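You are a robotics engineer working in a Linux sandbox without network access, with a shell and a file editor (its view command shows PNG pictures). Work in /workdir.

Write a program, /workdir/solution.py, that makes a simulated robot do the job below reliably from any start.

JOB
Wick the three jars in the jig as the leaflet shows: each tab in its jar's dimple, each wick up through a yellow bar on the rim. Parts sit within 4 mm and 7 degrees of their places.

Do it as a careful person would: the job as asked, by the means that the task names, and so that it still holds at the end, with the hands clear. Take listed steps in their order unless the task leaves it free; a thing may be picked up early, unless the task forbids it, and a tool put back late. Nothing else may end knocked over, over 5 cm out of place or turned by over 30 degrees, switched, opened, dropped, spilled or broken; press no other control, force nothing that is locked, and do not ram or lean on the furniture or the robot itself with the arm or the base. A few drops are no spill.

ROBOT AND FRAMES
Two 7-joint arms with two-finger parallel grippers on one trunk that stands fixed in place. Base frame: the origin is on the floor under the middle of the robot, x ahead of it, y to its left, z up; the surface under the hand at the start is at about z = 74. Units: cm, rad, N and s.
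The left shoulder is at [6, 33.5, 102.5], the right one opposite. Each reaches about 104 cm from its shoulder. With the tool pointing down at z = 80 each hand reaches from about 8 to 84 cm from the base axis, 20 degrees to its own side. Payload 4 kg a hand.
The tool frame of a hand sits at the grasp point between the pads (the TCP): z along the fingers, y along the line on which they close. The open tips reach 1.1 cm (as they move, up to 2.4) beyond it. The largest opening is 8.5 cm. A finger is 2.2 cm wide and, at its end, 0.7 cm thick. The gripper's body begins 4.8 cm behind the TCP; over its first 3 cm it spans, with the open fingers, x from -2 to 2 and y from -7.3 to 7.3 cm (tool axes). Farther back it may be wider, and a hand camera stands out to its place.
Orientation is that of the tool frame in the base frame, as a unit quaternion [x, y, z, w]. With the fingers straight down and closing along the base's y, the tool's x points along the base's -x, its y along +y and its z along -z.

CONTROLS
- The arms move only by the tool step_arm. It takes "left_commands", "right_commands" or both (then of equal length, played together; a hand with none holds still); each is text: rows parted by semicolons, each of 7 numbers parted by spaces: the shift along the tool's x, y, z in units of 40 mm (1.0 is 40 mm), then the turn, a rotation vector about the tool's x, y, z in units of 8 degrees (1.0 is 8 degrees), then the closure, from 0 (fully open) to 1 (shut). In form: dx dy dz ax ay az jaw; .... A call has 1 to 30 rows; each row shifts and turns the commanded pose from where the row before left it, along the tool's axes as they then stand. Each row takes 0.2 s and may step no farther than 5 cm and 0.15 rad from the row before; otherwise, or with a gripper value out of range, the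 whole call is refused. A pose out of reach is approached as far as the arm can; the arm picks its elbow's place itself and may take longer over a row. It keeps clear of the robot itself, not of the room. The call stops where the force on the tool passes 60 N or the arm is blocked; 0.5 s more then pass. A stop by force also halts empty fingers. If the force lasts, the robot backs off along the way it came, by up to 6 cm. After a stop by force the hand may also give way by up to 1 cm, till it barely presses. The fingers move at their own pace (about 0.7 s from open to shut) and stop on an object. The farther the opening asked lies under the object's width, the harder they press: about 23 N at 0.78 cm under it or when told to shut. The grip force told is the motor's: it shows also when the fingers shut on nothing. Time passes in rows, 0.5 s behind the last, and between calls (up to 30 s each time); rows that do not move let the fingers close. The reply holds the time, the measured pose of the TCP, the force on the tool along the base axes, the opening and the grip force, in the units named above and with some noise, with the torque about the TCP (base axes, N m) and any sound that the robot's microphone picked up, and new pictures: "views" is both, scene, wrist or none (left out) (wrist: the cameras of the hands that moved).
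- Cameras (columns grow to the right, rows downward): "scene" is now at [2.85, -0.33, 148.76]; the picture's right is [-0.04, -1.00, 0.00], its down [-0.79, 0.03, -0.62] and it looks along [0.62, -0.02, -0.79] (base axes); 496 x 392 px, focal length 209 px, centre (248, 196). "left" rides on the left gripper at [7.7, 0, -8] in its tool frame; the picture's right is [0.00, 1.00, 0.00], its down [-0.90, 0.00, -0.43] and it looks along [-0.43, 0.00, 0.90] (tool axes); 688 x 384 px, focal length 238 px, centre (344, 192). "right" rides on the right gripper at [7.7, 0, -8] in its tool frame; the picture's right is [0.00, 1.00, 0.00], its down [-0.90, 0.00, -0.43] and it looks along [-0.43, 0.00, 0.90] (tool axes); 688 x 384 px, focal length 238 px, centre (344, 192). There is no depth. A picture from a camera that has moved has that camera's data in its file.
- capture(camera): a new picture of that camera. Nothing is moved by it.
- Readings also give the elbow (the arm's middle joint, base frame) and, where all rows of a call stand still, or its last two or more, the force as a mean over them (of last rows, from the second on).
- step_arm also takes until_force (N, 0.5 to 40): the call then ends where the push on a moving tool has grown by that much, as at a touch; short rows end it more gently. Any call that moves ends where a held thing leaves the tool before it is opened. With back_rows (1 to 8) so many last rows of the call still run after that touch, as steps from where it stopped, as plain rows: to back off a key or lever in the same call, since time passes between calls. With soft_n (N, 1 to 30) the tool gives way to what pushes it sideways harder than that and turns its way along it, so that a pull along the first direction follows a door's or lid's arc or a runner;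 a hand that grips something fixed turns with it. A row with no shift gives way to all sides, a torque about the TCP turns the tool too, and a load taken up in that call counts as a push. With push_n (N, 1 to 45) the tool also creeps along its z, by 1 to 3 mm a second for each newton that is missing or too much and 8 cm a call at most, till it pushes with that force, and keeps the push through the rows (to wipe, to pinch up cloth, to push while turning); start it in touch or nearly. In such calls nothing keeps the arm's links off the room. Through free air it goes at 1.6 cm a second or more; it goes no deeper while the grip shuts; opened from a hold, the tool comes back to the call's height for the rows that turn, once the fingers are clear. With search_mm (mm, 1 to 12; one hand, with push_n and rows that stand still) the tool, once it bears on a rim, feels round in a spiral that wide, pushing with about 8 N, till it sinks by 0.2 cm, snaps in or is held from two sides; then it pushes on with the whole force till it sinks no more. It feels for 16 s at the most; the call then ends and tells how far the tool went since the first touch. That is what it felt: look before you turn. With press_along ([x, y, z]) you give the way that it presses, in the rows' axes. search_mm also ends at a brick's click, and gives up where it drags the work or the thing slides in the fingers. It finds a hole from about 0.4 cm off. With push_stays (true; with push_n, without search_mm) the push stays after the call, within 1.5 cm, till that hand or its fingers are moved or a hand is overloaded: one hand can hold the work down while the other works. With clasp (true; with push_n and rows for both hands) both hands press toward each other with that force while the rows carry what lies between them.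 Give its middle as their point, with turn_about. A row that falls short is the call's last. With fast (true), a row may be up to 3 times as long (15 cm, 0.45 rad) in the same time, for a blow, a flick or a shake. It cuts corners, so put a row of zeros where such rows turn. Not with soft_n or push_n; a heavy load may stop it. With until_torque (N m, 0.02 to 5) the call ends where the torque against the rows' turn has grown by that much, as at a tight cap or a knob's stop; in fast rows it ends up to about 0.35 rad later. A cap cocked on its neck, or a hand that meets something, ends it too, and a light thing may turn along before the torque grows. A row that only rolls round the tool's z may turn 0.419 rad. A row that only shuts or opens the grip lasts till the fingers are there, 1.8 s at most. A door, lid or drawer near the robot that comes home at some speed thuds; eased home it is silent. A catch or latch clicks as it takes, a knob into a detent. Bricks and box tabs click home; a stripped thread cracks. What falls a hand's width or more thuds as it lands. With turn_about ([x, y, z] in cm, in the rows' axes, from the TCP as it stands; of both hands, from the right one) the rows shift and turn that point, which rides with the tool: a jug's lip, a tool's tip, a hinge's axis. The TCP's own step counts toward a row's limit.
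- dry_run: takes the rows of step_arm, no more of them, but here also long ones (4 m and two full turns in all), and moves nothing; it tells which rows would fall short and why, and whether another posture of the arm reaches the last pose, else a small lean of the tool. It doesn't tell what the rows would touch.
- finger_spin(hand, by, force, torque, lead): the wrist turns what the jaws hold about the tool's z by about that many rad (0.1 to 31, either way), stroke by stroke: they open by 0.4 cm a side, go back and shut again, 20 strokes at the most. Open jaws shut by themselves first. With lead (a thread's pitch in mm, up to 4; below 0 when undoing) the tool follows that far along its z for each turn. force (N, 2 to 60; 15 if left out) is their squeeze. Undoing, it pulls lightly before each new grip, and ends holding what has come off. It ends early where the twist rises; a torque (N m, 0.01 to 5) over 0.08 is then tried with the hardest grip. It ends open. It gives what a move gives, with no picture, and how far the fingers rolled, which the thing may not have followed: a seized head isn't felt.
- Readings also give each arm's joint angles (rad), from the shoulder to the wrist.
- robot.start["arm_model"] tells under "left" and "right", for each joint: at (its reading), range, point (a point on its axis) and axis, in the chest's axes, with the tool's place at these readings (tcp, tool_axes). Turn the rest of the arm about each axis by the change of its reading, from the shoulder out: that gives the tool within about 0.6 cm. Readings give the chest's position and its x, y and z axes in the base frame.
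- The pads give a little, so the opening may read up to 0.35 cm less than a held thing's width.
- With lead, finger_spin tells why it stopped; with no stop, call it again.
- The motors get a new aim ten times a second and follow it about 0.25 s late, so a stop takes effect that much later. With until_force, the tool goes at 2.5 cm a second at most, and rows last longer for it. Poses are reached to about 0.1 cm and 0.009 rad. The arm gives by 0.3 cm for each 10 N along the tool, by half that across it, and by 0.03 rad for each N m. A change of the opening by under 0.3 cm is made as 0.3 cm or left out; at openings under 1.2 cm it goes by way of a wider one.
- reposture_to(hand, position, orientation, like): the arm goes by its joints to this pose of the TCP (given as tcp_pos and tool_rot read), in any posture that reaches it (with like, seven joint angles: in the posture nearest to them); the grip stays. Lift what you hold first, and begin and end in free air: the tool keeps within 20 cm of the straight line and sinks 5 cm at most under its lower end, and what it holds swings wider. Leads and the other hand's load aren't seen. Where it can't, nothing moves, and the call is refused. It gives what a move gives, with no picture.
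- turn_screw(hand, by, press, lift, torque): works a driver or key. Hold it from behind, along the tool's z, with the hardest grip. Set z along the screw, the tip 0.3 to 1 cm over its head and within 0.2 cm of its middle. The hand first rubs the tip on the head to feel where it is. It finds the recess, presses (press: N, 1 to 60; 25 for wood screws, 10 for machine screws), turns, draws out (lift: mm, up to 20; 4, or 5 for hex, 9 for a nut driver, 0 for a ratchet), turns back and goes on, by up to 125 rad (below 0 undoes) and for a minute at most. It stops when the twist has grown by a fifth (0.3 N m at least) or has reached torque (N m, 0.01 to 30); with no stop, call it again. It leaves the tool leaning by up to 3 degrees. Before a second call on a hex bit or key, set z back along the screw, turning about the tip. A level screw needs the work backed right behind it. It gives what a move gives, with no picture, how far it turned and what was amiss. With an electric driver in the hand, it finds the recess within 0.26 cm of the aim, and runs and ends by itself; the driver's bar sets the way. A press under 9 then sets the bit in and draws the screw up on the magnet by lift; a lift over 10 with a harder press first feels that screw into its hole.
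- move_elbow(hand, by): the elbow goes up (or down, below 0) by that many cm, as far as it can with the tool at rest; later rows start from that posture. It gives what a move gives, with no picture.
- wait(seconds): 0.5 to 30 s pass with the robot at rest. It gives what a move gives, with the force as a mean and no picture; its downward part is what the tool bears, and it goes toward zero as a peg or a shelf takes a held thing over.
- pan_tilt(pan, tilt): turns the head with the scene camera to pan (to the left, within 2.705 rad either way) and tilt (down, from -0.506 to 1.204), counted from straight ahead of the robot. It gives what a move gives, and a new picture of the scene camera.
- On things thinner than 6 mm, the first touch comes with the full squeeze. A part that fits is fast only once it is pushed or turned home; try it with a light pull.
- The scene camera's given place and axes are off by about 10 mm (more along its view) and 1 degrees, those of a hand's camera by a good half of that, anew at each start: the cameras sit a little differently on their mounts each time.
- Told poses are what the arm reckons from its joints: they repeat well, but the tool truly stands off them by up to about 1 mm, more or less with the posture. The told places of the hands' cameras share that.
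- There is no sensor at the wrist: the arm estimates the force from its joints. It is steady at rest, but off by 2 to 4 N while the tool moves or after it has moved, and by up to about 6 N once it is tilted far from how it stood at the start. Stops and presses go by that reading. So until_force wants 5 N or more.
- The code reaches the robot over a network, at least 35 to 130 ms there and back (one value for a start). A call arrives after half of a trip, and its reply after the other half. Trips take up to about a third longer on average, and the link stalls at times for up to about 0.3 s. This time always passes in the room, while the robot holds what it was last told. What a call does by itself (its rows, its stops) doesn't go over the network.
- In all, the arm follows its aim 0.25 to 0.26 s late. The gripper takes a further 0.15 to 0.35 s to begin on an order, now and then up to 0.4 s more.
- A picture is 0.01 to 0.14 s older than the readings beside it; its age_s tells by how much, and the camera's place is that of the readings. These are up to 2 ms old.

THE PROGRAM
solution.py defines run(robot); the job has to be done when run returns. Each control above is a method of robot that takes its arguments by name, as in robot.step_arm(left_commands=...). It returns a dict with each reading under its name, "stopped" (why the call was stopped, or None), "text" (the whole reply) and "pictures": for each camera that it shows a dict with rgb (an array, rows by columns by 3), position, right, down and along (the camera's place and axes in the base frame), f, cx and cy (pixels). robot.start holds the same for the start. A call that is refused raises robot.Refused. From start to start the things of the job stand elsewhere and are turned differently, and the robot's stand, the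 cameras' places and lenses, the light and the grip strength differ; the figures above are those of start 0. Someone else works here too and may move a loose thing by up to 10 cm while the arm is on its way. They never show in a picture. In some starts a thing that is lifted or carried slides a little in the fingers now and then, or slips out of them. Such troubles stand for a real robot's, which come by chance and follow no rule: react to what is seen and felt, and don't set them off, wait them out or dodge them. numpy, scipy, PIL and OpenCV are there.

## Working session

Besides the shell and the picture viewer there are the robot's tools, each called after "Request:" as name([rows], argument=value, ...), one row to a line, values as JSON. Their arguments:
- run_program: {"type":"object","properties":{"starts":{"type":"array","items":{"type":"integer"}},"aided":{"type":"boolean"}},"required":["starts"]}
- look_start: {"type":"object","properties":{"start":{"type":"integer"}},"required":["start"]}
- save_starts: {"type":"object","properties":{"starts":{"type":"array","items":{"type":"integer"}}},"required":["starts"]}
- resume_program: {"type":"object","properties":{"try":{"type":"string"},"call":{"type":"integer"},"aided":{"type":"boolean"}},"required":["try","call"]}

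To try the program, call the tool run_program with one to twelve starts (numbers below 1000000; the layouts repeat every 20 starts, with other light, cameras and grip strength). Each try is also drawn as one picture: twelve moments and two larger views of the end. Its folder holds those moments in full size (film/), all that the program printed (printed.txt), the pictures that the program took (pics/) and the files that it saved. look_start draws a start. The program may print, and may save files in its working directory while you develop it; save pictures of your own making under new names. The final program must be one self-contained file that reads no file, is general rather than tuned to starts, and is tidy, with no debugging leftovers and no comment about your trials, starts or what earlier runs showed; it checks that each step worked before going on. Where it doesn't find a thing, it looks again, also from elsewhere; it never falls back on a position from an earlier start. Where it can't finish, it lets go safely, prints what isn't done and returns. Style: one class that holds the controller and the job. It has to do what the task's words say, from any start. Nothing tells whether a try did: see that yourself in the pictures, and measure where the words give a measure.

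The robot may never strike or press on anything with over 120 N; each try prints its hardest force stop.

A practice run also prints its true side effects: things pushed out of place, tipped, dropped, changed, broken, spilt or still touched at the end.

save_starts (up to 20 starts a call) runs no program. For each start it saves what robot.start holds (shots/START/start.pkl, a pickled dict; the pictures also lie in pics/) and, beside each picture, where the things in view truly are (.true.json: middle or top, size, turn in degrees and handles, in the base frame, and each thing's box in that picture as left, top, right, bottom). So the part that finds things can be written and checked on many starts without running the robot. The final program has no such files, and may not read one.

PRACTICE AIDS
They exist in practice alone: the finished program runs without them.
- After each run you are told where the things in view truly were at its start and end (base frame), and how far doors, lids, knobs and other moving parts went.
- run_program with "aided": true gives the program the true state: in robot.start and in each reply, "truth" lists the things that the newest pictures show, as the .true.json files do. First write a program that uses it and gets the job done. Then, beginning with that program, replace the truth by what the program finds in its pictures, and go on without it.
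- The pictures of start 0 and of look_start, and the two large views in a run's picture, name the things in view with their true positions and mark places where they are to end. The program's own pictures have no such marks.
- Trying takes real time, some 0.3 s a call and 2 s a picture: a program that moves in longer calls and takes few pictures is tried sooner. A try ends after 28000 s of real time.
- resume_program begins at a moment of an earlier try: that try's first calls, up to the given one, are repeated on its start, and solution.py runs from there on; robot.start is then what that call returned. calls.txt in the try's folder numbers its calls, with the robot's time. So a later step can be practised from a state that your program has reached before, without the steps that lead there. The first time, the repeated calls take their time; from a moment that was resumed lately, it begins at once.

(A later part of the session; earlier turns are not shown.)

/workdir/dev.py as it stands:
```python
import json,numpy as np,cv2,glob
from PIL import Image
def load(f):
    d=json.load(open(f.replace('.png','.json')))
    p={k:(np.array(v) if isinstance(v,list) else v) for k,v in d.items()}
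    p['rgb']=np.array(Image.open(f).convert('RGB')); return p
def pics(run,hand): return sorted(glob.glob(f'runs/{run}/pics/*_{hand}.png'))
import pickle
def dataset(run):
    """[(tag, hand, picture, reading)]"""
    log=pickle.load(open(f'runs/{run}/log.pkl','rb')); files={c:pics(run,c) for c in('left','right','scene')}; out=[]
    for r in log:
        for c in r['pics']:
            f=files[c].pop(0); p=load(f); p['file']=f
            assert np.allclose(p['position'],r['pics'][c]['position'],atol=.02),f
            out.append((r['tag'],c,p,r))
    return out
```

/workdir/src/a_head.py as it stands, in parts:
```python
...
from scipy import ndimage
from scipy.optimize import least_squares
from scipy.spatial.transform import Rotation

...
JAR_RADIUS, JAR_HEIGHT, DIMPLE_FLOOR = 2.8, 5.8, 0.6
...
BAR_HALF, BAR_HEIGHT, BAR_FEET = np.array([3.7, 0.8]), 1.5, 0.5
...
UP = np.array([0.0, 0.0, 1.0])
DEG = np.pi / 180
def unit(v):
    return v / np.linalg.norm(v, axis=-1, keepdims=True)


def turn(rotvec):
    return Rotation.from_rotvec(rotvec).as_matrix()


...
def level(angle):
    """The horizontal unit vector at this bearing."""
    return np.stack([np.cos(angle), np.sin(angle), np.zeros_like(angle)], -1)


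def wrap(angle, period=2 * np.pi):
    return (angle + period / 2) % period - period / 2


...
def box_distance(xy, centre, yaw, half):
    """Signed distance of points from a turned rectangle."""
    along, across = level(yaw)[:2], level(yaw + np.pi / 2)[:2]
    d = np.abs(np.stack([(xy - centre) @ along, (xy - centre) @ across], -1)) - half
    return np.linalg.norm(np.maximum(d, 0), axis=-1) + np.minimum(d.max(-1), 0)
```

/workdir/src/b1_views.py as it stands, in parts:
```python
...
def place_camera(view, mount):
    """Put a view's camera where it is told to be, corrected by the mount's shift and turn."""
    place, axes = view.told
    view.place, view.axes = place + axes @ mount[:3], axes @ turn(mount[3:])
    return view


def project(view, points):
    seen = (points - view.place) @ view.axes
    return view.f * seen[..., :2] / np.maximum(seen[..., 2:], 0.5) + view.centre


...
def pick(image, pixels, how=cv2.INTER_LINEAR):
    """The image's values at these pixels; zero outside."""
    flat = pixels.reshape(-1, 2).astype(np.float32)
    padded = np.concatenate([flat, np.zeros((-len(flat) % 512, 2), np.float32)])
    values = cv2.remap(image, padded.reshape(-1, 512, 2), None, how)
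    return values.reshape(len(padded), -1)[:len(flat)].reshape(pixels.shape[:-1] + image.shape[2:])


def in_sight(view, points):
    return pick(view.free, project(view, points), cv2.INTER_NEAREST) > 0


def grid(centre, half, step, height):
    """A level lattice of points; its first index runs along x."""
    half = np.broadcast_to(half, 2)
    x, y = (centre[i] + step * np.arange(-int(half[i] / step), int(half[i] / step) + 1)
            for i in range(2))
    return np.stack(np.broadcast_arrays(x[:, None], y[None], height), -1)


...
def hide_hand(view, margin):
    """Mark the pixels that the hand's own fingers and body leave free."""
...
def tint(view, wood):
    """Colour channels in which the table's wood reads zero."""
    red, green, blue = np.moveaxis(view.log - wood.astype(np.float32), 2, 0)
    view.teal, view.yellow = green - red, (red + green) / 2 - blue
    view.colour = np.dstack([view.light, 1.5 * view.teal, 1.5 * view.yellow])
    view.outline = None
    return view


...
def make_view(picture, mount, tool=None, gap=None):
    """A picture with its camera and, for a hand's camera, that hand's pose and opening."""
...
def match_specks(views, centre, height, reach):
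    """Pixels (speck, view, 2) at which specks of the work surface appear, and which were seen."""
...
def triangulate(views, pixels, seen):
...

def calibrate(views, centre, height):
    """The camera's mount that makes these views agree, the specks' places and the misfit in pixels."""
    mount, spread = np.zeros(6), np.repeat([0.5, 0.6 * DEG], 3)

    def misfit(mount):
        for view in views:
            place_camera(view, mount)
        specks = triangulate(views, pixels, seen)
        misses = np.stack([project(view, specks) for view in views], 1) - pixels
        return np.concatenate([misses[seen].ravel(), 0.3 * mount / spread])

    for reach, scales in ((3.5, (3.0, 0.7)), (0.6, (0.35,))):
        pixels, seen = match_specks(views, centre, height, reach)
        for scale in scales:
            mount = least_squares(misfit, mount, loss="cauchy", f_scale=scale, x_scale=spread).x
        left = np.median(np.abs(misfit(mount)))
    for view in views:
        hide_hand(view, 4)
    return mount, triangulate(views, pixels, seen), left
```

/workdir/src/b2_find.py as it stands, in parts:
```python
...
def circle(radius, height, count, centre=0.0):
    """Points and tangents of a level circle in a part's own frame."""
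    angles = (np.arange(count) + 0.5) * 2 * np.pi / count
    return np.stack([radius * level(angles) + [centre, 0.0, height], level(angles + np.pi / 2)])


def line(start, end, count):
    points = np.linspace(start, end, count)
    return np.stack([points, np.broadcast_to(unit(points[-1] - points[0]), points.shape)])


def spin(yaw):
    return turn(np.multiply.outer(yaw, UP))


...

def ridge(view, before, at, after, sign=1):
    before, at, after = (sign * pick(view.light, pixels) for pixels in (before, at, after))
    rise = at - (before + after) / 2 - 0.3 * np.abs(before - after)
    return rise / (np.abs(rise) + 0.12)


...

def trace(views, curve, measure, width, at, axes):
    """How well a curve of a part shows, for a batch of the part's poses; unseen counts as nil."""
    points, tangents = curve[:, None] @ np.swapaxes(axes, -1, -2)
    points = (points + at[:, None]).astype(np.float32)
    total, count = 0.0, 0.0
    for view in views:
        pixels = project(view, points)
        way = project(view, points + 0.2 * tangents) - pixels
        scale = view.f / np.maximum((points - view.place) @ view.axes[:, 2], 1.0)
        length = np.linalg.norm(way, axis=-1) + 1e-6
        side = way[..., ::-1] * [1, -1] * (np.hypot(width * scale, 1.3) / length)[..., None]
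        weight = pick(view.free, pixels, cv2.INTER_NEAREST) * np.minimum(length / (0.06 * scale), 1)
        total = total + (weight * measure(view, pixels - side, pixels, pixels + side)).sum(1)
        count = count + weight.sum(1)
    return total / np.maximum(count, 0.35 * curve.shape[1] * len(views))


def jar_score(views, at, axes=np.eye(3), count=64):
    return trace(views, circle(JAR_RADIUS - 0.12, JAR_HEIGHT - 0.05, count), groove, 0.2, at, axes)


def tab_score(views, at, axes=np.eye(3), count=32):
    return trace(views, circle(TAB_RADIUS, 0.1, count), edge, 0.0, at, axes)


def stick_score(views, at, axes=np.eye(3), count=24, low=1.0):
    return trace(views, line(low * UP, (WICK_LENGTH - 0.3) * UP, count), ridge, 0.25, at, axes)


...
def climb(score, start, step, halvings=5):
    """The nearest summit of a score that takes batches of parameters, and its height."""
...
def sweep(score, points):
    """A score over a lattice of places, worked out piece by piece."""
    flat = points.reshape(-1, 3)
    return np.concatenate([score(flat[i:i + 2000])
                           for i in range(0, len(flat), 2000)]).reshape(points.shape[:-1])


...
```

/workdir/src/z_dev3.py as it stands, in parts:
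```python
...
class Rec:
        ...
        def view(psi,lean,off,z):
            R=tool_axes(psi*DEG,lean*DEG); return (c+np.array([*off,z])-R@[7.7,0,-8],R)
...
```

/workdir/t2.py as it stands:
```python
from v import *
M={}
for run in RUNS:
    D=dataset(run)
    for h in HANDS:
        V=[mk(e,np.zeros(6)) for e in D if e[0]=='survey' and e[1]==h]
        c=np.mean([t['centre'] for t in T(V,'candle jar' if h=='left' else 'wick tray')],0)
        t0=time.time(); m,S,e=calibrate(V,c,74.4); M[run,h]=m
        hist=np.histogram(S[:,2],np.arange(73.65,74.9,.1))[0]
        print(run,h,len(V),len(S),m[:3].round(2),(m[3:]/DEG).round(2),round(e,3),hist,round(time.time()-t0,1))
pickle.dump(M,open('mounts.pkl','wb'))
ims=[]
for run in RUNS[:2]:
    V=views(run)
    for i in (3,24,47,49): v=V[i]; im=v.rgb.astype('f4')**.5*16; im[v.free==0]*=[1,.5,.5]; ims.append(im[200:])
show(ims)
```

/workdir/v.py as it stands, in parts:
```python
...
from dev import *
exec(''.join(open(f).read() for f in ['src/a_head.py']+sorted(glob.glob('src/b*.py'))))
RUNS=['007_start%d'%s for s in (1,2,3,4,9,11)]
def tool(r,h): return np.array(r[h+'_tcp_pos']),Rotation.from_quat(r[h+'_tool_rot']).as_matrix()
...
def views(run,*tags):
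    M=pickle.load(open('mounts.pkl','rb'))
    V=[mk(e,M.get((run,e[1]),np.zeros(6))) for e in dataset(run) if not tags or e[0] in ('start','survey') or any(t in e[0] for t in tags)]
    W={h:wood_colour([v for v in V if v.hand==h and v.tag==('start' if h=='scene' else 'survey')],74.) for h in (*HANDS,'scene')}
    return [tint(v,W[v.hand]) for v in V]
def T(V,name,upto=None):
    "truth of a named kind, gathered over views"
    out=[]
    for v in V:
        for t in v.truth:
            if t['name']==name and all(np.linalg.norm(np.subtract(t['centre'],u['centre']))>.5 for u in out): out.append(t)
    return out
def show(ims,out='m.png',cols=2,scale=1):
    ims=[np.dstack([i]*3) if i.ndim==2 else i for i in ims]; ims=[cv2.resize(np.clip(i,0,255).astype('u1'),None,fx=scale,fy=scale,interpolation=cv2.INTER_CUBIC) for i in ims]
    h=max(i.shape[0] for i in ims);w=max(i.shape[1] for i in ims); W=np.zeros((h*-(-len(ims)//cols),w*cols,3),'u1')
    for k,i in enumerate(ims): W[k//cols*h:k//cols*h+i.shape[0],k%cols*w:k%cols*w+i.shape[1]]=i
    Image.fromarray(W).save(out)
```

```bash
cd /workdir && cat > t6.py <<'EOF'
from v import *
np.set_printoptions(linewidth=200,precision=2,suppress=True)
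def floor_of(V):
    trays=T(V,'jar tray')+T(V,'wick tray')
    def f(xy): return 74+.4*np.any([box_distance(xy,np.array(t['centre'][:2]),t['yaw']*DEG,np.array(t['size'][:2])/2)<0 for t in trays],0)
    return f
def abs2(view,b,a,c):
    b,a,c=(pick(view.colour,p) for p in (b,a,c)); d=np.linalg.norm(a-(b+c)/2,axis=-1); return d/(d+.12)
def gp(view,b,a,c):
    b,a,c=(pick(view.light,p) for p in (b,a,c)); d=np.maximum((b+c)/2-a,0); return d/(d+.12)
I=np.eye(3)
F={'abs2':lambda S,a,n:trace(S,circle(2.65,5.75,n),abs2,.2,a,I),
   'gp':lambda S,a,n:trace(S,circle(2.63,5.75,n),gp,.2,a,I),
   'out':lambda S,a,n:trace(S,circle(2.84,5.75,n),edge,0,a,I),
   'band':lambda S,a,n:trace(S,np.concatenate([circle(2.8,3.6,n//2),circle(2.8,1.55,n//2)],1),edge,0,a,I)}
C={'abs2':[1,0,0,0],'gp':[0,1,0,0],'out':[0,0,1,0],'band':[0,0,0,1],'abs2+band':[.5,0,0,.5],'gp+out':[0,.5,.5,0],'gp+out+band':[0,.34,.33,.33],'all':[.25]*4}
R={}
for run in RUNS:
    V=views(run,'near jar','hover jar'); fl=floor_of(V[:13])
    sets=[('survey',[v for v in V if v.tag=='survey' and v.hand=='left'])]+[(v.tag,[v]) for v in V if 'jar' in v.tag]
    for tag,S in sets:
        tr=np.array([t['centre'][:2] for t in T(S,'candle jar')])
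        if tag=='survey': P=grid((57,32),(22,22),.2,0.); want=tr
        else: c=S[0].tool[0]; P=grid(c,12,.15,0.); want=tr[[np.linalg.norm(tr-c[:2],axis=1).argmin()]]
        P[...,2]=fl(P[...,:2]); M=np.stack([sweep(lambda a:f(S,a,24),P) for f in F.values()],-1)
        D=np.linalg.norm(P[...,None,:2]-tr,axis=-1).min(-1)
        for k,w in C.items():
            Q=M@w; false=Q[D>2.5].max()
            for t in want:
                near=np.linalg.norm(P[...,:2]-t,axis=-1)<1.5; i=np.unravel_index((Q*near).argmax(),Q.shape)
                R.setdefault((tag,k),[]).append((Q[i],false,Q[i]-false,np.linalg.norm(P[i][:2]-t)))
for k in sorted(R):
    r=np.array(R[k]); print(k,'true min/med',r[:,0].min().round(2),np.median(r[:,0]).round(2),'false max/med',r[:,1].max().round(2),np.median(r[:,1]).round(2),'margin',r[:,2].min().round(2),'err med/max',np.median(r[:,3]).round(2),r[:,3].max().round(2))
EOF
python t6.py
```

```text
('hover jar', 'abs2') true min/med 0.61 0.71 false max/med 0.64 0.55 margin 0.06 err med/max 0.13 0.3
('hover jar', 'abs2+band') true min/med 0.52 0.65 false max/med 0.52 0.48 margin 0.04 err med/max 0.22 0.55
('hover jar', 'all') true min/med 0.5 0.61 false max/med 0.47 0.42 margin 0.08 err med/max 0.13 0.26
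('hover jar', 'band') true min/med 0.47 0.65 false max/med 0.59 0.53 margin -0.05 err med/max 0.37 0.72
('hover jar', 'gp') true min/med 0.31 0.42 false max/med 0.38 0.33 margin 0.03 err med/max 0.14 0.38
('hover jar', 'gp+out') true min/med 0.49 0.58 false max/med 0.47 0.4 margin 0.07 err med/max 0.14 0.26
('hover jar', 'gp+out+band') true min/med 0.46 0.58 false max/med 0.45 0.39 margin 0.07 err med/max 0.15 0.26
('hover jar', 'out') true min/med 0.48 0.75 false max/med 0.64 0.56 margin -0.04 err med/max 0.14 0.29
('near jar', 'abs2') true min/med 0.68 0.78 false max/med 0.73 0.6 margin -0.01 err med/max 0.1 0.29
('near jar', 'abs2+band') true min/med 0.58 0.68 false max/med 0.58 0.48 margin 0.06 err med/max 0.16 0.34
('near jar', 'all') true min/med 0.55 0.66 false max/med 0.53 0.42 margin 0.02 err med/max 0.12 0.28
('near jar', 'band') true min/med 0.46 0.63 false max/med 0.6 0.48 margin -0.05 err med/max 0.29 0.69
('near jar', 'gp') true min/med 0.42 0.57 false max/med 0.44 0.36 margin -0.01 err med/max 0.12 0.28
('near jar', 'gp+out') true min/med 0.51 0.65 false max/med 0.55 0.39 margin -0.02 err med/max 0.11 0.29
('near jar', 'gp+out+band') true min/med 0.49 0.62 false max/med 0.48 0.37 margin 0.03 err med/max 0.12 0.28
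('near jar', 'out') true min/med 0.46 0.75 false max/med 0.68 0.53 margin -0.03 err med/max 0.11 0.29
('survey', 'abs2') true min/med 0.6 0.69 false max/med 0.48 0.45 margin 0.15 err med/max 0.14 0.22
('survey', 'abs2+band') true min/med 0.5 0.65 false max/med 0.48 0.47 margin 0.04 err med/max 0.14 0.22
('survey', 'all') true min/med 0.48 0.58 false max/med 0.39 0.38 margin 0.09 err med/max 0.14 0.22
('survey', 'band') true min/med 0.44 0.62 false max/med 0.54 0.52 margin -0.07 err med/max 0.25 0.51
('survey', 'gp') true min/med 0.23 0.35 false max/med 0.24 0.2 margin 0.02 err med/max 0.14 0.41
('survey', 'gp+out') true min/med 0.44 0.5 false max/med 0.33 0.32 margin 0.13 err med/max 0.14 0.22
('survey', 'gp+out+band') true min/med 0.44 0.54 false max/med 0.37 0.36 margin 0.07 err med/max 0.14 0.32
('survey', 'out') true min/med 0.52 0.69 false max/med 0.48 0.46 margin 0.04 err med/max 0.14 0.22
```

```bash
cd /workdir && cat > t7.py <<'EOF'
from v import *
np.set_printoptions(linewidth=200,precision=2,suppress=True)
for run in RUNS:
    V=views(run,'near wick','hover wick','around wick'); print(run)
    for v in V:
        if v.hand!='right' or v.tag=='start': continue
        E=[]
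        for t in v.truth:
            if t['name']!='tabbed wick' or t['foot_top_z'][0]>75: continue
            a=np.r_[t['centre'][:2],t['foot_top_z'][0]]
            if not in_sight(v,a+1.2*level(np.arange(8.)*45*DEG)).all(): continue
            p,s=climb(lambda x:tab_score([v],np.c_[x,np.full(len(x),a[2])]),a[:2],[.1,.1],4); E.append(p-a[:2])
        R=v.tool[1]
        if E and v.tag!='near wick': print('  ',v.tag[:6],round(np.degrees(np.arctan2(-R[0,1],R[1,1]))),np.mean(E,0).round(2),end=';')
    print()
EOF
python t7.py
```

```text
007_start1
   survey 180 [ 0.06 -0.03];   survey 110 [ 0.05 -0.02];   survey 70 [ 0.07 -0.  ];   survey -180 [0.01 0.01];   survey -110 [ 0.04 -0.03];   hover  120 [0.07 0.05];   around 120 [0.   0.03];   hover  120 [0.06 0.01];   around 120 [-0.    0.02];   hover  120 [0.05 0.02];   around 120 [0.03 0.02];
007_start2
   survey 180 [0.03 0.26];   survey 110 [-0.04  0.24];   survey 70 [-0.01  0.19];   survey 180 [-0.    0.23];   survey -110 [0.02 0.2 ];   hover  -180 [0.04 0.2 ];   around -180 [0.03 0.2 ];   hover  180 [0.02 0.16];   around 180 [0.02 0.21];   hover  -180 [0.01 0.2 ];   around -180 [0.05 0.23];
007_start3
   survey 180 [0.02 0.01];   survey 110 [0.02 0.01];   survey 70 [-0.01 -0.01];   survey -180 [0.04 0.02];   survey -110 [0.01 0.07];   hover  -150 [0.02 0.04];   around -150 [0.02 0.07];   hover  -150 [-0.02  0.06];   around -150 [-0.02  0.06];   hover  180 [0.01 0.  ];   around 180 [0.04 0.  ];
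007_start4
   survey -180 [0.03 0.04];   survey 110 [ 0.07 -0.02];   survey 70 [ 0.04 -0.02];   survey 180 [0.04 0.  ];   survey -110 [0.04 0.03];   hover  150 [0.02 0.01];   around 150 [ 0.02 -0.04];   hover  150 [0.03 0.01];   around 150 [0.03 0.01];   hover  180 [ 0.07 -0.08];   around 180 [-0.02  0.08];   hover  120 [-0.01  0.03];   around 120 [0.02 0.04];
007_start9
   survey 180 [-0.03  0.01];   survey 110 [0.   0.01];   survey 70 [0.01 0.  ];   survey 180 [0.01 0.02];   survey -110 [-0.01  0.05];   hover  180 [ 0.02 -0.05];   around 180 [ 0.05 -0.05];   hover  150 [ 0.03 -0.05];   around 150 [ 0.02 -0.03];   hover  150 [-0.01 -0.04];   around 150 [ 0.   -0.03];
007_start11
   survey -180 [-0.09  0.01];   survey 110 [-0.08 -0.01];   survey 70 [-0.07  0.04];   survey 180 [-0.09  0.01];   survey -110 [-0.06  0.  ];   hover  180 [-0.1   0.05];   around 180 [-0.08  0.01];   hover  150 [-0.09  0.07];   around 150 [-0.1   0.02];   hover  150 [-0.11  0.06];   around 150 [-0.08  0.01];
```

```bash
cd /workdir && cat > t4.py <<'EOF'
from v import *
ims=[]
for run in RUNS[:3]:
    V=views(run,'after wick','close jar','back bar','around bar')
    L=[]
    for v in V:
        if v.hand=='scene': continue
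        for t in v.truth:
            if t['name']=='centring bar' and t['foot_top_z'][0]<75:
                c=np.array(t['centre']); d=c-v.place; side=abs(unit(d)@level(t['yaw']*DEG+np.pi/2))
                if in_sight(v,c+np.array([[4],[-4]])*level(t['yaw']*DEG)).all(): L.append((side/np.linalg.norm(d),v,t))
    L.sort(key=lambda l:-l[0])
    for _,v,t in L[:2]:
        a=t['yaw']*DEG; n=level(a+np.pi/2); n=n*np.sign(n@(v.place-t['centre']))
        P=grid((0,0),(1.6,4.5),.025,0.); P=np.r_[t['centre'][:2],t['foot_top_z'][0]+1]+.8*n-P[...,:1]*UP+P[...,1:2]*level(a)
        im=pick(v.rgb,project(v,P),cv2.INTER_CUBIC)*1.3; im[::40,::4]=255; im[::4,20::40]=255; ims.append(im); ims.append(pick(v.yellow,project(v,P))*200+50)
    v=[v for v in V if v.tag=='back bar'][-1]; ims2=[v.rgb,np.clip(v.yellow*300,0,255)]
show(ims,cols=4); show(ims2,'m2.png')
EOF
python t4.py
```

```text
(no output)
```

View /workdir/m.png

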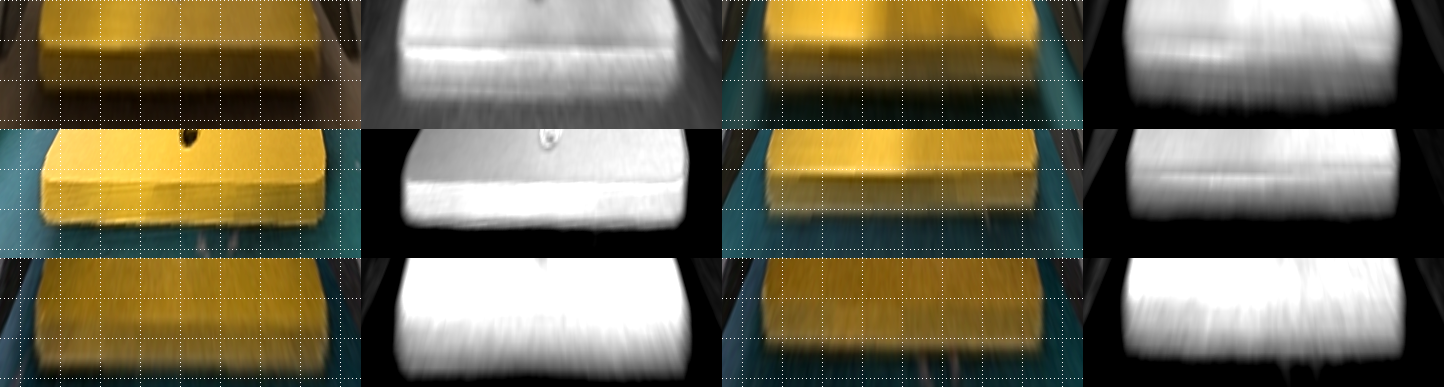

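View /workdir/m2.png

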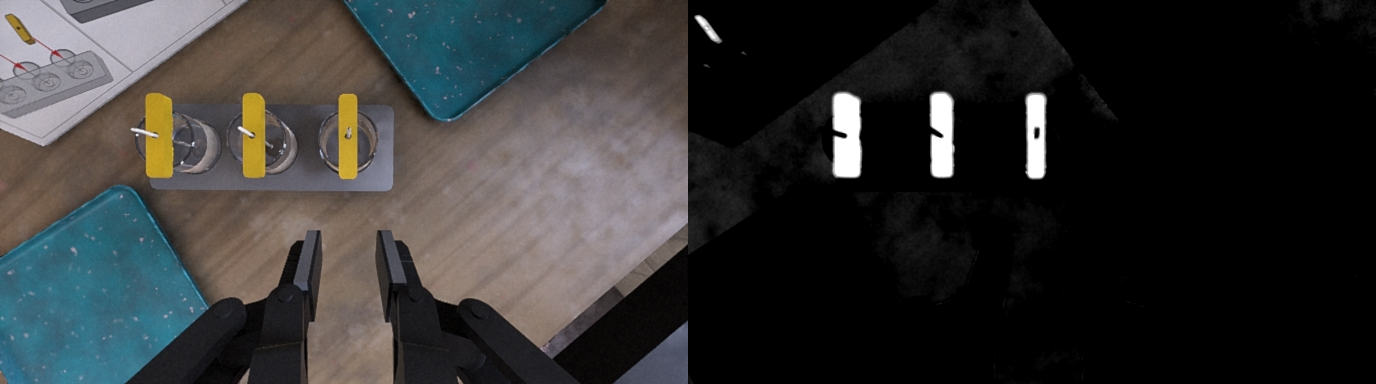

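```bash
cd /workdir && sed -i 's/L.append((side\/np.linalg.norm(d),v,t))/L.append((side**4\/np.linalg.norm(d),v,t))/; s/for run in RUNS\[:3\]/for run in RUNS/; s/; ims.append(pick(v.yellow,project(v,P))\*200+50)//; s/L\[:2\]/L[:2]/' t4.py && python t4.py && python - <<'EOF'
from v import *
ims=[]
for s in (8,17):
    for c in('scene','right'):
        p=load(f'shots/{s}/pics/000_{c}.png'); tr=json.load(open(f'shots/{s}/pics/000_{c}.true.json')); tr=tr if isinstance(tr,list) else tr.get('things',tr)
        for t in tr:
            if t['name']=='centring bar' and t['tilt']>10:
                print(s,c,t); v=make_view(p,np.zeros(6)); u=project(v,np.array(t['centre'])); ims.append(cv2.getRectSubPix(v.rgb,(70,50),tuple(map(float,u))))
show(ims,'m2.png',cols=4,scale=4)
EOF
```

```text
8 scene {'name': 'centring bar', 'centre': [49.1, -24.9, 74.8], 'size': [7.4, 1.6, 1.5], 'yaw': -91.0, 'tilt': 90, 'foot_top_z': [74.0, 75.6], 'box': [321, 194, 343, 201]}
8 right {'name': 'centring bar', 'centre': [49.1, -24.9, 74.8], 'size': [7.4, 1.6, 1.5], 'yaw': -91.0, 'tilt': 90, 'foot_top_z': [74.0, 75.6], 'box': [326, 131, 370, 142]}
17 scene {'name': 'centring bar', 'centre': [48.0, -10.0, 74.8], 'size': [7.4, 1.6, 1.5], 'yaw': 92.0, 'tilt': 90, 'foot_top_z': [74.0, 75.6], 'box': [289, 222, 309, 230]}
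17 right {'name': 'centring bar', 'centre': [48.0, -10.0, 74.8], 'size': [7.4, 1.6, 1.5], 'yaw': 92.0, 'tilt': 90, 'foot_top_z': [74.0, 75.6], 'box': [359, 106, 414, 120]}
```

View /workdir/m.png

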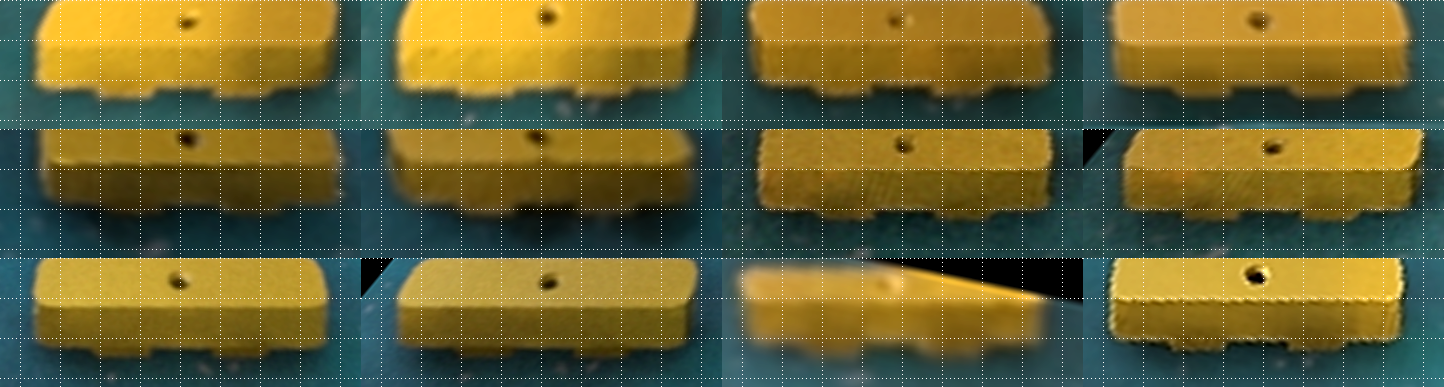

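View /workdir/m2.png

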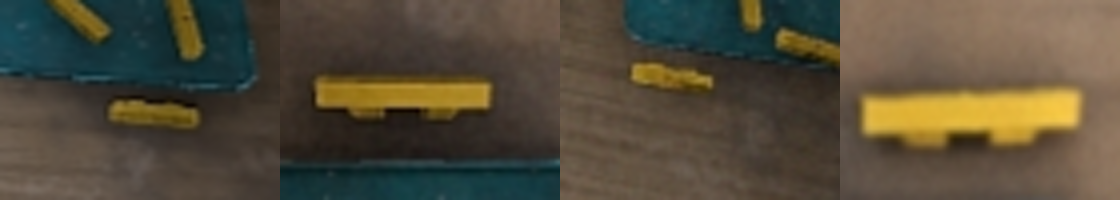

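```bash
cd /workdir && python - <<'EOF'
s=open('src/b2_find.py').read()
a=s.index("def ridge("); b=s.index("def trace(")
s=s[:a]+'''def stripe(view, before, at, after):
    before, at, after = (pick(view.colour, pixels) for pixels in (before, at, after))
    step = np.linalg.norm(at - (before + after) / 2, axis=-1)
    return step / (step + 0.12)


def bright_stripe(view, before, at, after):
    before, at, after = (pick(view.light, pixels) for pixels in (before, at, after))
    rise = at - (before + after) / 2 - 0.3 * np.abs(before - after)
    return rise / (np.abs(rise) + 0.12)


'''+s[b:]
s=s.replace("""    return trace(views, circle(JAR_RADIUS - 0.12, JAR_HEIGHT - 0.05, count), groove, 0.2, at, axes)""",
"""    rim = JAR_HEIGHT - 0.05
    return (0.6 * trace(views, circle(JAR_RADIUS - 0.16, rim, count), stripe, 0.2, at, axes)
            + 0.4 * trace(views, circle(JAR_RADIUS + 0.04, rim, count), edge, 0.0, at, axes))""")
s=s.replace("count), ridge, 0.25","count), bright_stripe, 0.25")
s+='''

def bar_blocks():
    """The corners of the bar's body and of its two feet."""
    arc = 0.4 * level(np.array([0, 45, 90]) * DEG)[:, :2] + BAR_HALF - 0.4
    body = [(a * x, b * y, z) for x, y in arc for a in (-1, 1) for b in (-1, 1)
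            for z in (BAR_FEET, BAR_HEIGHT)]
    feet = [[(side * x, y, z) for x in (0.8, 2.25) for y in (-0.55, 0.55) for z in (0.0, 1.0)]
            for side in (-1, 1)]
    return [np.array(block) for block in (body, *feet)]


def yellow_outlines(view):
    """The outlines of the yellow patches, without the stretches that border on hidden pixels."""
    if view.outlines is None:
        patches = ((view.yellow > 0.28) & (view.free > 0)).astype(np.uint8)
        clear = cv2.erode(view.free, np.ones((3, 3)))
        found = [c[:, 0] for c in cv2.findContours(patches, cv2.RETR_EXTERNAL, cv2.CHAIN_APPROX_NONE)[0]]
        found = [c[clear[c[:, 1], c[:, 0]] > 0].astype(np.float32) for c in found]
        view.outlines = [c for c in found if len(c) > 25]
    return view.outlines


def beyond_bar(view, pixels, at, axes, blocks):
    """How far these pixels lie outside the silhouette of a bar at this pose."""
    least = np.inf
    for block in blocks:
        hull = cv2.convexHull(project(view, at + block @ axes.T).astype(np.float32))[:, 0]
        normals = unit(np.roll(hull, -1, 0) - hull)[:, ::-1] * [1, -1]
        least = np.minimum(least, (pixels @ normals.T - (hull * normals).sum(1)).max(1))
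    return least + 0.3


def fit_bar(views, at, axes, spread):
    """Fit a bar to the yellow outlines; `spread` is how far it may shift and turn, by base axis."""
    blocks, spread, middle = bar_blocks(), np.array(spread, float), at + axes[:, 2]
    used = []
    for view in views:
        scale = view.f / np.linalg.norm(middle - view.place)
        pixels = np.concatenate([np.zeros((0, 2)), *yellow_outlines(view)])
        used.append((view, pixels[beyond_bar(view, pixels, at, axes, blocks) < 0.9 * scale],
                     0.8 + 0.02 * scale))
    if sum(len(pixels) for _, pixels, _ in used) < 25:
        return at, axes, 0.0

    def pose(change):
        turned = turn(change[3:] * spread[3:]) @ axes
        return middle + change[:3] * spread[:3] - turned[:, 2], turned

    def misfit(change):
        return np.concatenate([beyond_bar(view, pixels, *pose(change), blocks) / noise
                               for view, pixels, noise in used] + [change])

    change = np.zeros(6)
    for scale in (3.0, 1.0):
        change = least_squares(lambda c: misfit(c - 1), change + 1, loss="cauchy", f_scale=scale,
                               diff_step=0.01, xtol=1e-3, ftol=1e-4, max_nfev=15).x - 1
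    at, axes = pose(change)
    spine = at + line((-3.2, 0.0, 1.0), (3.2, 0.0, 1.0), 12)[0] @ axes.T
    yellow = np.concatenate([pick(view.yellow, project(view, spine))[in_sight(view, spine)]
                             for view in views] + [[0.0]])
    return at, axes, np.exp(-misfit(change)[:-6] ** 2 / 2).mean() * min(1, 1.25 * np.mean(yellow > 0.28))
'''
open('src/b2_find.py','w').write(s)
s=open('src/b1_views.py').read()
s=s.replace("view.outline = None","view.outlines = None")
open('src/b1_views.py','w').write(s)
EOF
cat > t8.py <<'EOF'
from v import *
np.set_printoptions(linewidth=200,precision=2,suppress=True)
R={}
for run in RUNS:
    V=views(run,'bar'); S=[v for v in V if v.tag=='survey' and v.hand=='right']
    for t in T(S,'centring bar'):
        out=[];t0=time.time()
        for roll in(0,90,-90,180):
            ax=spin(t['yaw']*DEG+.1)@turn([roll*DEG,0,0]); at=np.array(t['centre'])+[.3,-.2,0]-.75*ax[:,2]
            a,x,s=fit_bar(S,at,ax,[1,1,.02,.002,.002,.3]); out.append(s)
            if roll==0: e=(a-t['centre'])[:2],wrap(np.arctan2(x[1,0],x[0,0])-t['yaw']*DEG,np.pi)/DEG
        print(run[9:],np.array(out),e[0],round(e[1],1),round(time.time()-t0,1))
    for v in V:
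        if 'bar' not in v.tag: continue
        t=min([t for t in v.truth if t['name']=='centring bar'],key=lambda t:np.linalg.norm(t['centre'][:2]-v.tool[0][:2]))
        ax=spin(t['yaw']*DEG+.05); at=np.array(t['centre'])+[.2,-.2,-.75]
        a,x,s=fit_bar([v],at,ax,[1,1,.02,.002,.002,.3]); R.setdefault(v.tag,[]).append((s,np.linalg.norm((a-t['centre'])[:2]-([0,.21] if run[-2:]=='t2' else 0)),abs(wrap(np.arctan2(x[1,0],x[0,0])-t['yaw']*DEG,np.pi)/DEG)))
for k,r in R.items(): r=np.array(r); print(k,r.min(0),np.median(r,0),r.max(0))
EOF
python t8.py
```

```text
1 [0.43 0.39 0.4  0.47] [ 0.5  -0.19] 0.9 0.3
1 [0.44 0.38 0.36 0.44] [0.05 0.29] -0.4 0.3
1 [0.43 0.34 0.34 0.43] [0.05 0.18] 0.1 0.3
2 [0.49 0.46 0.81 0.49] [0.01 0.18] 0.5 0.3
2 [0.45 0.39 0.5  0.45] [0.05 0.43] -0.1 0.3
2 [0.48 0.4  0.37 0.54] [0.43 0.11] 1.1 0.3
3 [0.49 0.44 0.48 0.49] [0.06 0.11] 0.3 0.3
3 [0.48 0.43 0.51 0.48] [ 0.02 -0.02] -0.0 0.3
3 [0.44 0.48 0.45 0.43] [ 0.02 -0.03] -0.1 0.3
4 [0.44 0.39 0.47 0.44] [ 0.04 -0.04] -0.1 0.3
4 [0.45 0.69 0.39 0.45] [ 0.02 -0.05] -0.1 0.3
4 [0.46 0.38 0.5  0.46] [0.05 0.01] 0.3 0.3
9 [0.5  0.48 0.45 0.5 ] [ 0.02 -0.01] 0.6 0.3
9 [0.46 0.41 0.41 0.46] [ 0.05 -0.01] -0.0 0.3
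9 [0.43 0.6  0.34 0.44] [-0.06 -0.04] 0.1 0.3
11 [0.48 0.42 0.45 0.48] [-0.03  0.06] -0.0 0.3
11 [0.45 0.41 0.38 0.45] [-0.07  0.06] -0.3 0.3
11 [0.39 0.52 0.35 0.37] [0.01 0.11] -1.1 0.3
hover bar [0.52 0.02 0.  ] [0.66 0.06 0.37] [0.75 0.3  1.16]
near bar [0.39 0.02 0.01] [0.53 0.06 0.19] [0.66 0.48 2.8 ]
around bar [0.37 0.02 0.02] [0.46 0.1  0.16] [0.55 0.4  4.64]
shut bar [0.28 0.02 0.03] [0.43 0.17 0.28] [0.5  0.57 0.86]
lifted bar [0.21 0.02 0.03] [0.44 0.1  0.18] [0.5  0.28 0.58]
over bar [0.38 0.03 0.01] [0.45 0.13 0.15] [0.55 0.3  0.63]
close bar [0.4  0.01 0.02] [0.47 0.13 0.14] [0.54 0.25 0.47]
after bar [0.53 0.03 0.12] [0.67 0.1  0.27] [0.74 0.2  0.6 ]
back bar [0.52 0.02 0.  ] [0.6  0.09 0.26] [0.68 0.23 0.56]
```

```bash
cd /workdir && cat > t4.py <<'EOF'
from v import *
ims=[]
for run in RUNS[::2]:
    V=views(run,'near bar','over bar')
    for v in [V[3],V[4],V[6]]+[v for v in V if 'bar' in v.tag][:2]:
        t=min([t for t in v.truth if t['name']=='centring bar'],key=lambda t:np.linalg.norm(t['centre'][:2]-v.tool[0][:2]))
        ax=spin(t['yaw']*DEG); at=np.array(t['centre'])+[0,0,-.75]; u=project(v,np.array(t['centre'])); w=int(v.f/np.linalg.norm(at-v.place)*4.6); k=140/w
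        x0,y0=int(u[0])-w,int(u[1])-w; im=cv2.resize(np.pad(v.rgb,((200,200),(200,200),(0,0)))[y0+200:y0+200+2*w,x0+200:x0+200+2*w],(280,280),interpolation=cv2.INTER_CUBIC)
        f=lambda p:np.round((p-[x0,y0]+.5)*k-.5).astype('i4')
        for b in bar_blocks(): cv2.polylines(im,[cv2.convexHull(f(project(v,at+b@ax.T)))],True,(255,0,0),1)
        P=np.concatenate(yellow_outlines(v)); d=beyond_bar(v,P,at,ax,bar_blocks()); print(np.percentile(d[d<8],[10,50,90]).round(1),end='')
        for p in f(P): cv2.circle(im,tuple(map(int,p)),1,(0,0,255),-1)
        ims.append(im)
show(ims,cols=5)
EOF
python t4.py
```

```text
[0.6 1.2 1.9][-0.3  0.4  2.3][-0.3  0.5  2.2][0.8 1.2 2. ][0.8 1.4 2.5][-0.8 -0.   1.1][-1.4 -0.1  1.6][-0.6  0.1  0.6][-0.6  0.1  1.5][-1.7  0.3  2.3][-0.6 -0.1  0.4][-0.4  0.1  0.6][-0.6  0.   0.6][-0.6  0.1  0.6][-0.7 -0.   1. ]
```

View /workdir/m.png

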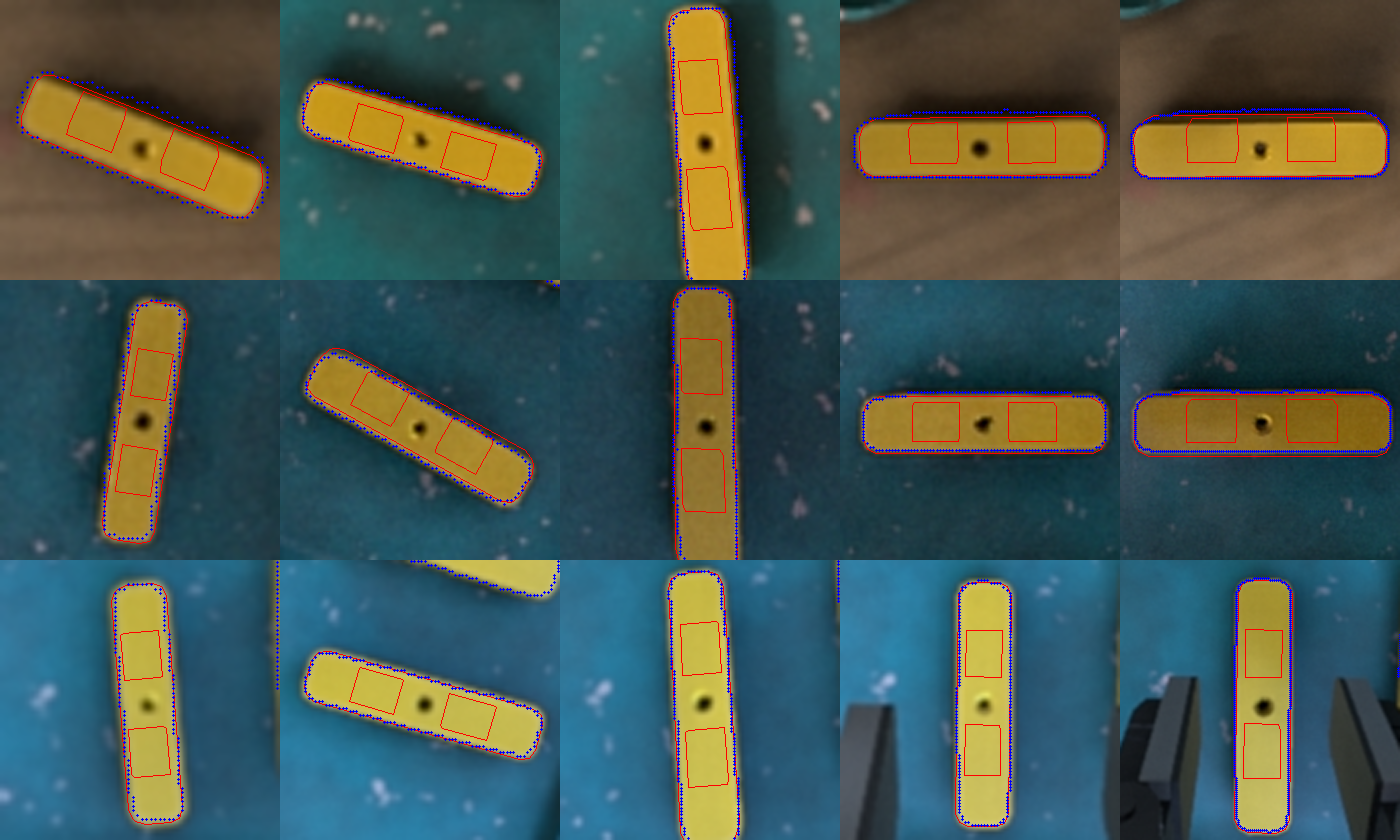

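```bash
cd /workdir && python - <<'EOF'
s=open('src/b2_find.py').read()
a=s.index("    change = np.zeros(6)\n    for scale in (3.0"); b=s.index("    at, axes = pose(change)")
s=s[:a]+"    change = settle(misfit, np.zeros(6), (6.0, 4.0, 3.0, 2.0, 1.5, 1.0, 1.0, 1.0))\n"+s[b:]
s=s.replace("""                               for view, pixels, noise in used] + [change])""","""                               for view, pixels, noise in used])""").replace("misfit(change)[:-6] ** 2","misfit(change) ** 2")
open('src/b2_find.py','w').write(s)
s=open('src/b1_views.py').read()
a=s.index("def calibrate(")
s=s[:a]+'''def settle(misfit, start, scales):
    """Parameters that make a misfit small and stay near zero; misses beyond each scale count little."""
    best, nudges = np.array(start, float), 0.01 * np.eye(len(start))
    for scale in scales:
        miss = misfit(best)
        slopes = np.stack([misfit(best + nudge) - miss for nudge in nudges]) / 0.01
        weighted = slopes / (1 + (miss / scale) ** 2)
        best = best - np.linalg.solve(weighted @ slopes.T + np.eye(len(best)), weighted @ miss + best)
    return best


def calibrate(views, centre, height):
    """The camera's mount that makes these views agree, the specks' places and the misfit in pixels."""
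    change, spread, noise = np.zeros(6), np.repeat([0.6, 0.6 * DEG], 3), 0.3

    def misfit(change):
        for view in views:
            place_camera(view, change * spread)
        specks = triangulate(views, pixels, seen)
        misses = np.stack([project(view, specks) for view in views], 1) - pixels
        return misses[seen].ravel() / noise

    for reach, scales in ((3.5, np.geomspace(15, 1.5, 12)), (0.6, np.geomspace(3, 1, 8))):
        pixels, seen = match_specks(views, centre, height, reach)
        change = settle(misfit, change, scales)
        left = noise * np.median(np.abs(misfit(change)))
    for view in views:
        hide_hand(view, 4)
    return change * spread, triangulate(views, pixels, seen), left
'''
open('src/b1_views.py','w').write(s)
s=open('src/a_head.py').read()
s=s.replace("from scipy.optimize import least_squares\n","")
open('src/a_head.py','w').write(s)
EOF
sed -i '/^ims=\[\]/,$d' t2.py; python t2.py; python t8.py
```

```text
007_start1 left 5 227 [ 0.28 -0.13 -0.64] [ 0.3  -0.22 -0.56] 0.101 [ 1  0  1  4 13 14 11 23 34 18  9 11] 0.9
007_start1 right 5 264 [ 0.67  0.01 -0.81] [0.04 0.45 0.46] 0.123 [ 0  3  4  4 11  3  4  3 67 18 10  9] 0.9
007_start2 left 5 223 [-0.09  0.34  0.12] [ 0.06 -0.99 -0.34] 0.068 [ 0  0  0  1  8 13  3  1  4 98 19  8] 0.8
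007_start2 right 5 261 [-0.36 -0.03  0.52] [ 0.07 -0.09  0.35] 0.126 [ 2  1  9  9  3 10 23 51 23  5  3 11] 0.8
007_start3 left 5 214 [ 0.26 -0.04 -0.08] [-0.15 -0.28  0.3 ] 0.103 [ 0  1  3 10 18  2  5 48 32  4  8  5] 0.9
007_start3 right 5 199 [-0.09 -0.32 -0.08] [ 0.09 -0.6   0.07] 0.121 [ 0  0  0  3  4  6 24 38 16  8  8  6] 0.9
007_start4 left 5 189 [-0.22 -0.09  0.36] [-0.39 -0.47 -0.12] 0.123 [ 0  3 12  8 12 16 33 30  6  6  2  3] 0.8
007_start4 right 5 258 [ 0.46 -0.54 -0.43] [0.2  0.01 0.22] 0.12 [ 0  3  9 12  1  4 10 44 17  3 10 11] 0.9
007_start9 left 5 243 [ 0.16 -0.29 -0.89] [-0.03 -0.55 -0.26] 0.105 [ 0  0  1 16 14  7  4 20 55 13  9 10] 0.9
007_start9 right 5 237 [-0.57  0.82  1.  ] [ 0.36  0.18 -0.54] 0.072 [ 1  0 11  4  1  4 45 51 12  6  5  6] 0.7
007_start11 left 5 214 [-0.11  0.16  0.15] [ 0.32 -0.05 -0.04] 0.111 [ 0  0  0  2  7 16  3  7 11 57 23  5] 0.9
007_start11 right 5 193 [-0.23 -0.19 -1.09] [-1.    0.07  0.05] 0.062 [ 0  1  1  1  4  2  2  6 69 10  6  6] 0.6
1 [0.41 0.38 0.38 0.41] [0.09 0.03] 0.3 0.1
1 [0.4  0.36 0.36 0.38] [ 0.04 -0.06] -0.8 0.1
1 [0.44 0.41 0.41 0.42] [ 0.05 -0.07] -0.4 0.1
2 [0.49 0.39 0.41 0.47] [0.01 0.22] 0.5 0.1
2 [0.41 0.38 0.38 0.39] [0.04 0.13] -0.4 0.1
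2 [0.45 0.4  0.42 0.48] [0.05 0.11] 1.0 0.1
3 [0.49 0.44 0.43 0.47] [0.05 0.11] 0.3 0.1
3 [0.48 0.42 0.43 0.47] [ 0.02 -0.02] -0.0 0.1
3 [0.44 0.44 0.39 0.42] [ 0.02 -0.03] -0.1 0.1
4 [0.44 0.39 0.39 0.41] [ 0.03 -0.03] -0.2 0.1
4 [0.45 0.38 0.38 0.42] [ 0.01 -0.06] -0.1 0.1
4 [0.46 0.42 0.43 0.44] [ 0.05 -0.11] -0.1 0.1
9 [0.5  0.45 0.42 0.48] [ 0.02 -0.01] 0.6 0.1
9 [0.46 0.41 0.41 0.45] [ 0.05 -0.02] -0.0 0.1
9 [0.44 0.42 0.43 0.43] [0.03 0.01] 0.2 0.1
11 [0.48 0.43 0.44 0.46] [-0.04  0.06] -0.1 0.1
11 [0.45 0.41 0.41 0.44] [-0.07  0.04] -0.3 0.1
11 [0.39 0.43 0.36 0.35] [-0.05  0.12] -1.1 0.1
hover bar [0.41 0.02 0.  ] [0.65 0.06 0.36] [0.75 0.2  1.09]
near bar [0.43 0.01 0.01] [0.52 0.06 0.2 ] [0.65 0.23 0.96]
around bar [0.36 0.02 0.  ] [0.46 0.06 0.13] [0.55 0.25 0.89]
shut bar [0.25 0.01 0.  ] [0.42 0.13 0.27] [0.56 0.28 0.66]
lifted bar [0.2  0.02 0.04] [0.43 0.09 0.19] [0.52 0.27 0.58]
over bar [0.37 0.02 0.  ] [0.44 0.12 0.17] [0.52 0.2  0.51]
close bar [0.4  0.01 0.01] [0.44 0.1  0.18] [0.52 0.2  0.61]
after bar [0.52 0.03 0.13] [0.67 0.1  0.27] [0.74 0.2  0.59]
back bar [0.48 0.02 0.  ] [0.59 0.09 0.25] [0.67 0.23 0.55]
```

```bash
cd /workdir && cat > t4.py <<'EOF'
from v import *
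V=views(RUNS[4],'near bar'); v=V[-1]
t=min([t for t in v.truth if t['name']=='centring bar'],key=lambda t:np.linalg.norm(t['centre'][:2]-v.tool[0][:2]))
ax=spin(t['yaw']*DEG); at=np.array(t['centre'])+[0,0,-.75]
a,x,s=fit_bar([v],at,ax,[1,1,.02,.002,.002,.3]); print(a-at,s)
P=np.concatenate(yellow_outlines(v)); d=beyond_bar(v,P,a,x,bar_blocks()); print(np.percentile(d[d<14],[10,50,90]),np.exp(-(d[d<14]/1.1)**2/2).mean())
spine = at + line((-3.2, 0.0, 1.0), (3.2, 0.0, 1.0), 12)[0] @ ax.T; print(pick(v.yellow,project(v,spine)),in_sight(v,spine))
EOF
python t4.py; sed -n '/^def fit_bar/,$p' src/b2_find.py
```

```text
[0.08665934 0.01038716 0.05641971] 0.6473382201976587
[0.22475644 1.20033526 1.64319416] 0.635384838319962
[0.8543175  0.8427573  0.8020045  0.82320035 0.9403355  0.9187734
 0.8218372  0.8898171  0.78394485 0.7575544  0.75788605 0.7858956 ] [ True  True  True  True  True  True  True  True  True  True  True  True]
def fit_bar(views, at, axes, spread):
    """Fit a bar to the yellow outlines; `spread` is how far it may shift and turn, by base axis."""
    blocks, spread, middle = bar_blocks(), np.array(spread, float), at + axes[:, 2]
    used = []
    for view in views:
        scale = view.f / np.linalg.norm(middle - view.place)
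        pixels = np.concatenate([np.zeros((0, 2)), *yellow_outlines(view)])
        used.append((view, pixels[beyond_bar(view, pixels, at, axes, blocks) < 0.9 * scale],
                     0.8 + 0.02 * scale))
    if sum(len(pixels) for _, pixels, _ in used) < 25:
        return at, axes, 0.0

    def pose(change):
        turned = turn(change[3:] * spread[3:]) @ axes
        return middle + change[:3] * spread[:3] - turned[:, 2], turned

    def misfit(change):
        return np.concatenate([beyond_bar(view, pixels, *pose(change), blocks) / noise
                               for view, pixels, noise in used])

    change = settle(misfit, np.zeros(6), (6.0, 4.0, 3.0, 2.0, 1.5, 1.0, 1.0, 1.0))
    at, axes = pose(change)
    spine = at + line((-3.2, 0.0, 1.0), (3.2, 0.0, 1.0), 12)[0] @ axes.T
    yellow = np.concatenate([pick(view.yellow, project(view, spine))[in_sight(view, spine)]
                             for view in views] + [[0.0]])
    return at, axes, np.exp(-misfit(change) ** 2 / 2).mean() * min(1, 1.25 * np.mean(yellow > 0.28))
```

```bash
cd /workdir && cat > t4.py <<'EOF'
from v import *
np.set_printoptions(linewidth=200,precision=2,suppress=True)
V=views(RUNS[4],'near bar'); S=V[3:8]
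t=T(S,'centring bar')[1]
ax=spin(t['yaw']*DEG); at=np.array(t['centre'])+[0,0,-.75]
a,x,s=fit_bar(S,at,ax,[1,1,.02,.002,.002,.3]); print(a-at,s)
for v in S:
    P=np.concatenate(yellow_outlines(v)); d=beyond_bar(v,P,at,ax,bar_blocks()); d2=beyond_bar(v,P,a,x,bar_blocks()); print((d<7).sum(),np.percentile(d[d<7],[10,50,90]),np.percentile(d2[d<7],[10,50,90]))
EOF
python t4.py
```

```text
[ 0.05 -0.02  0.01] 0.9344537636009063
120 [-0.51 -0.11  0.42] [-0.54 -0.09  0.35]
152 [-0.65  0.09  0.67] [-0.43  0.03  0.47]
157 [-0.28  0.2   0.69] [-0.31  0.21  0.63]
178 [-0.56  0.04  0.69] [-0.42  0.06  0.52]
140 [-0.62 -0.06  0.49] [-0.54 -0.07  0.4 ]
```

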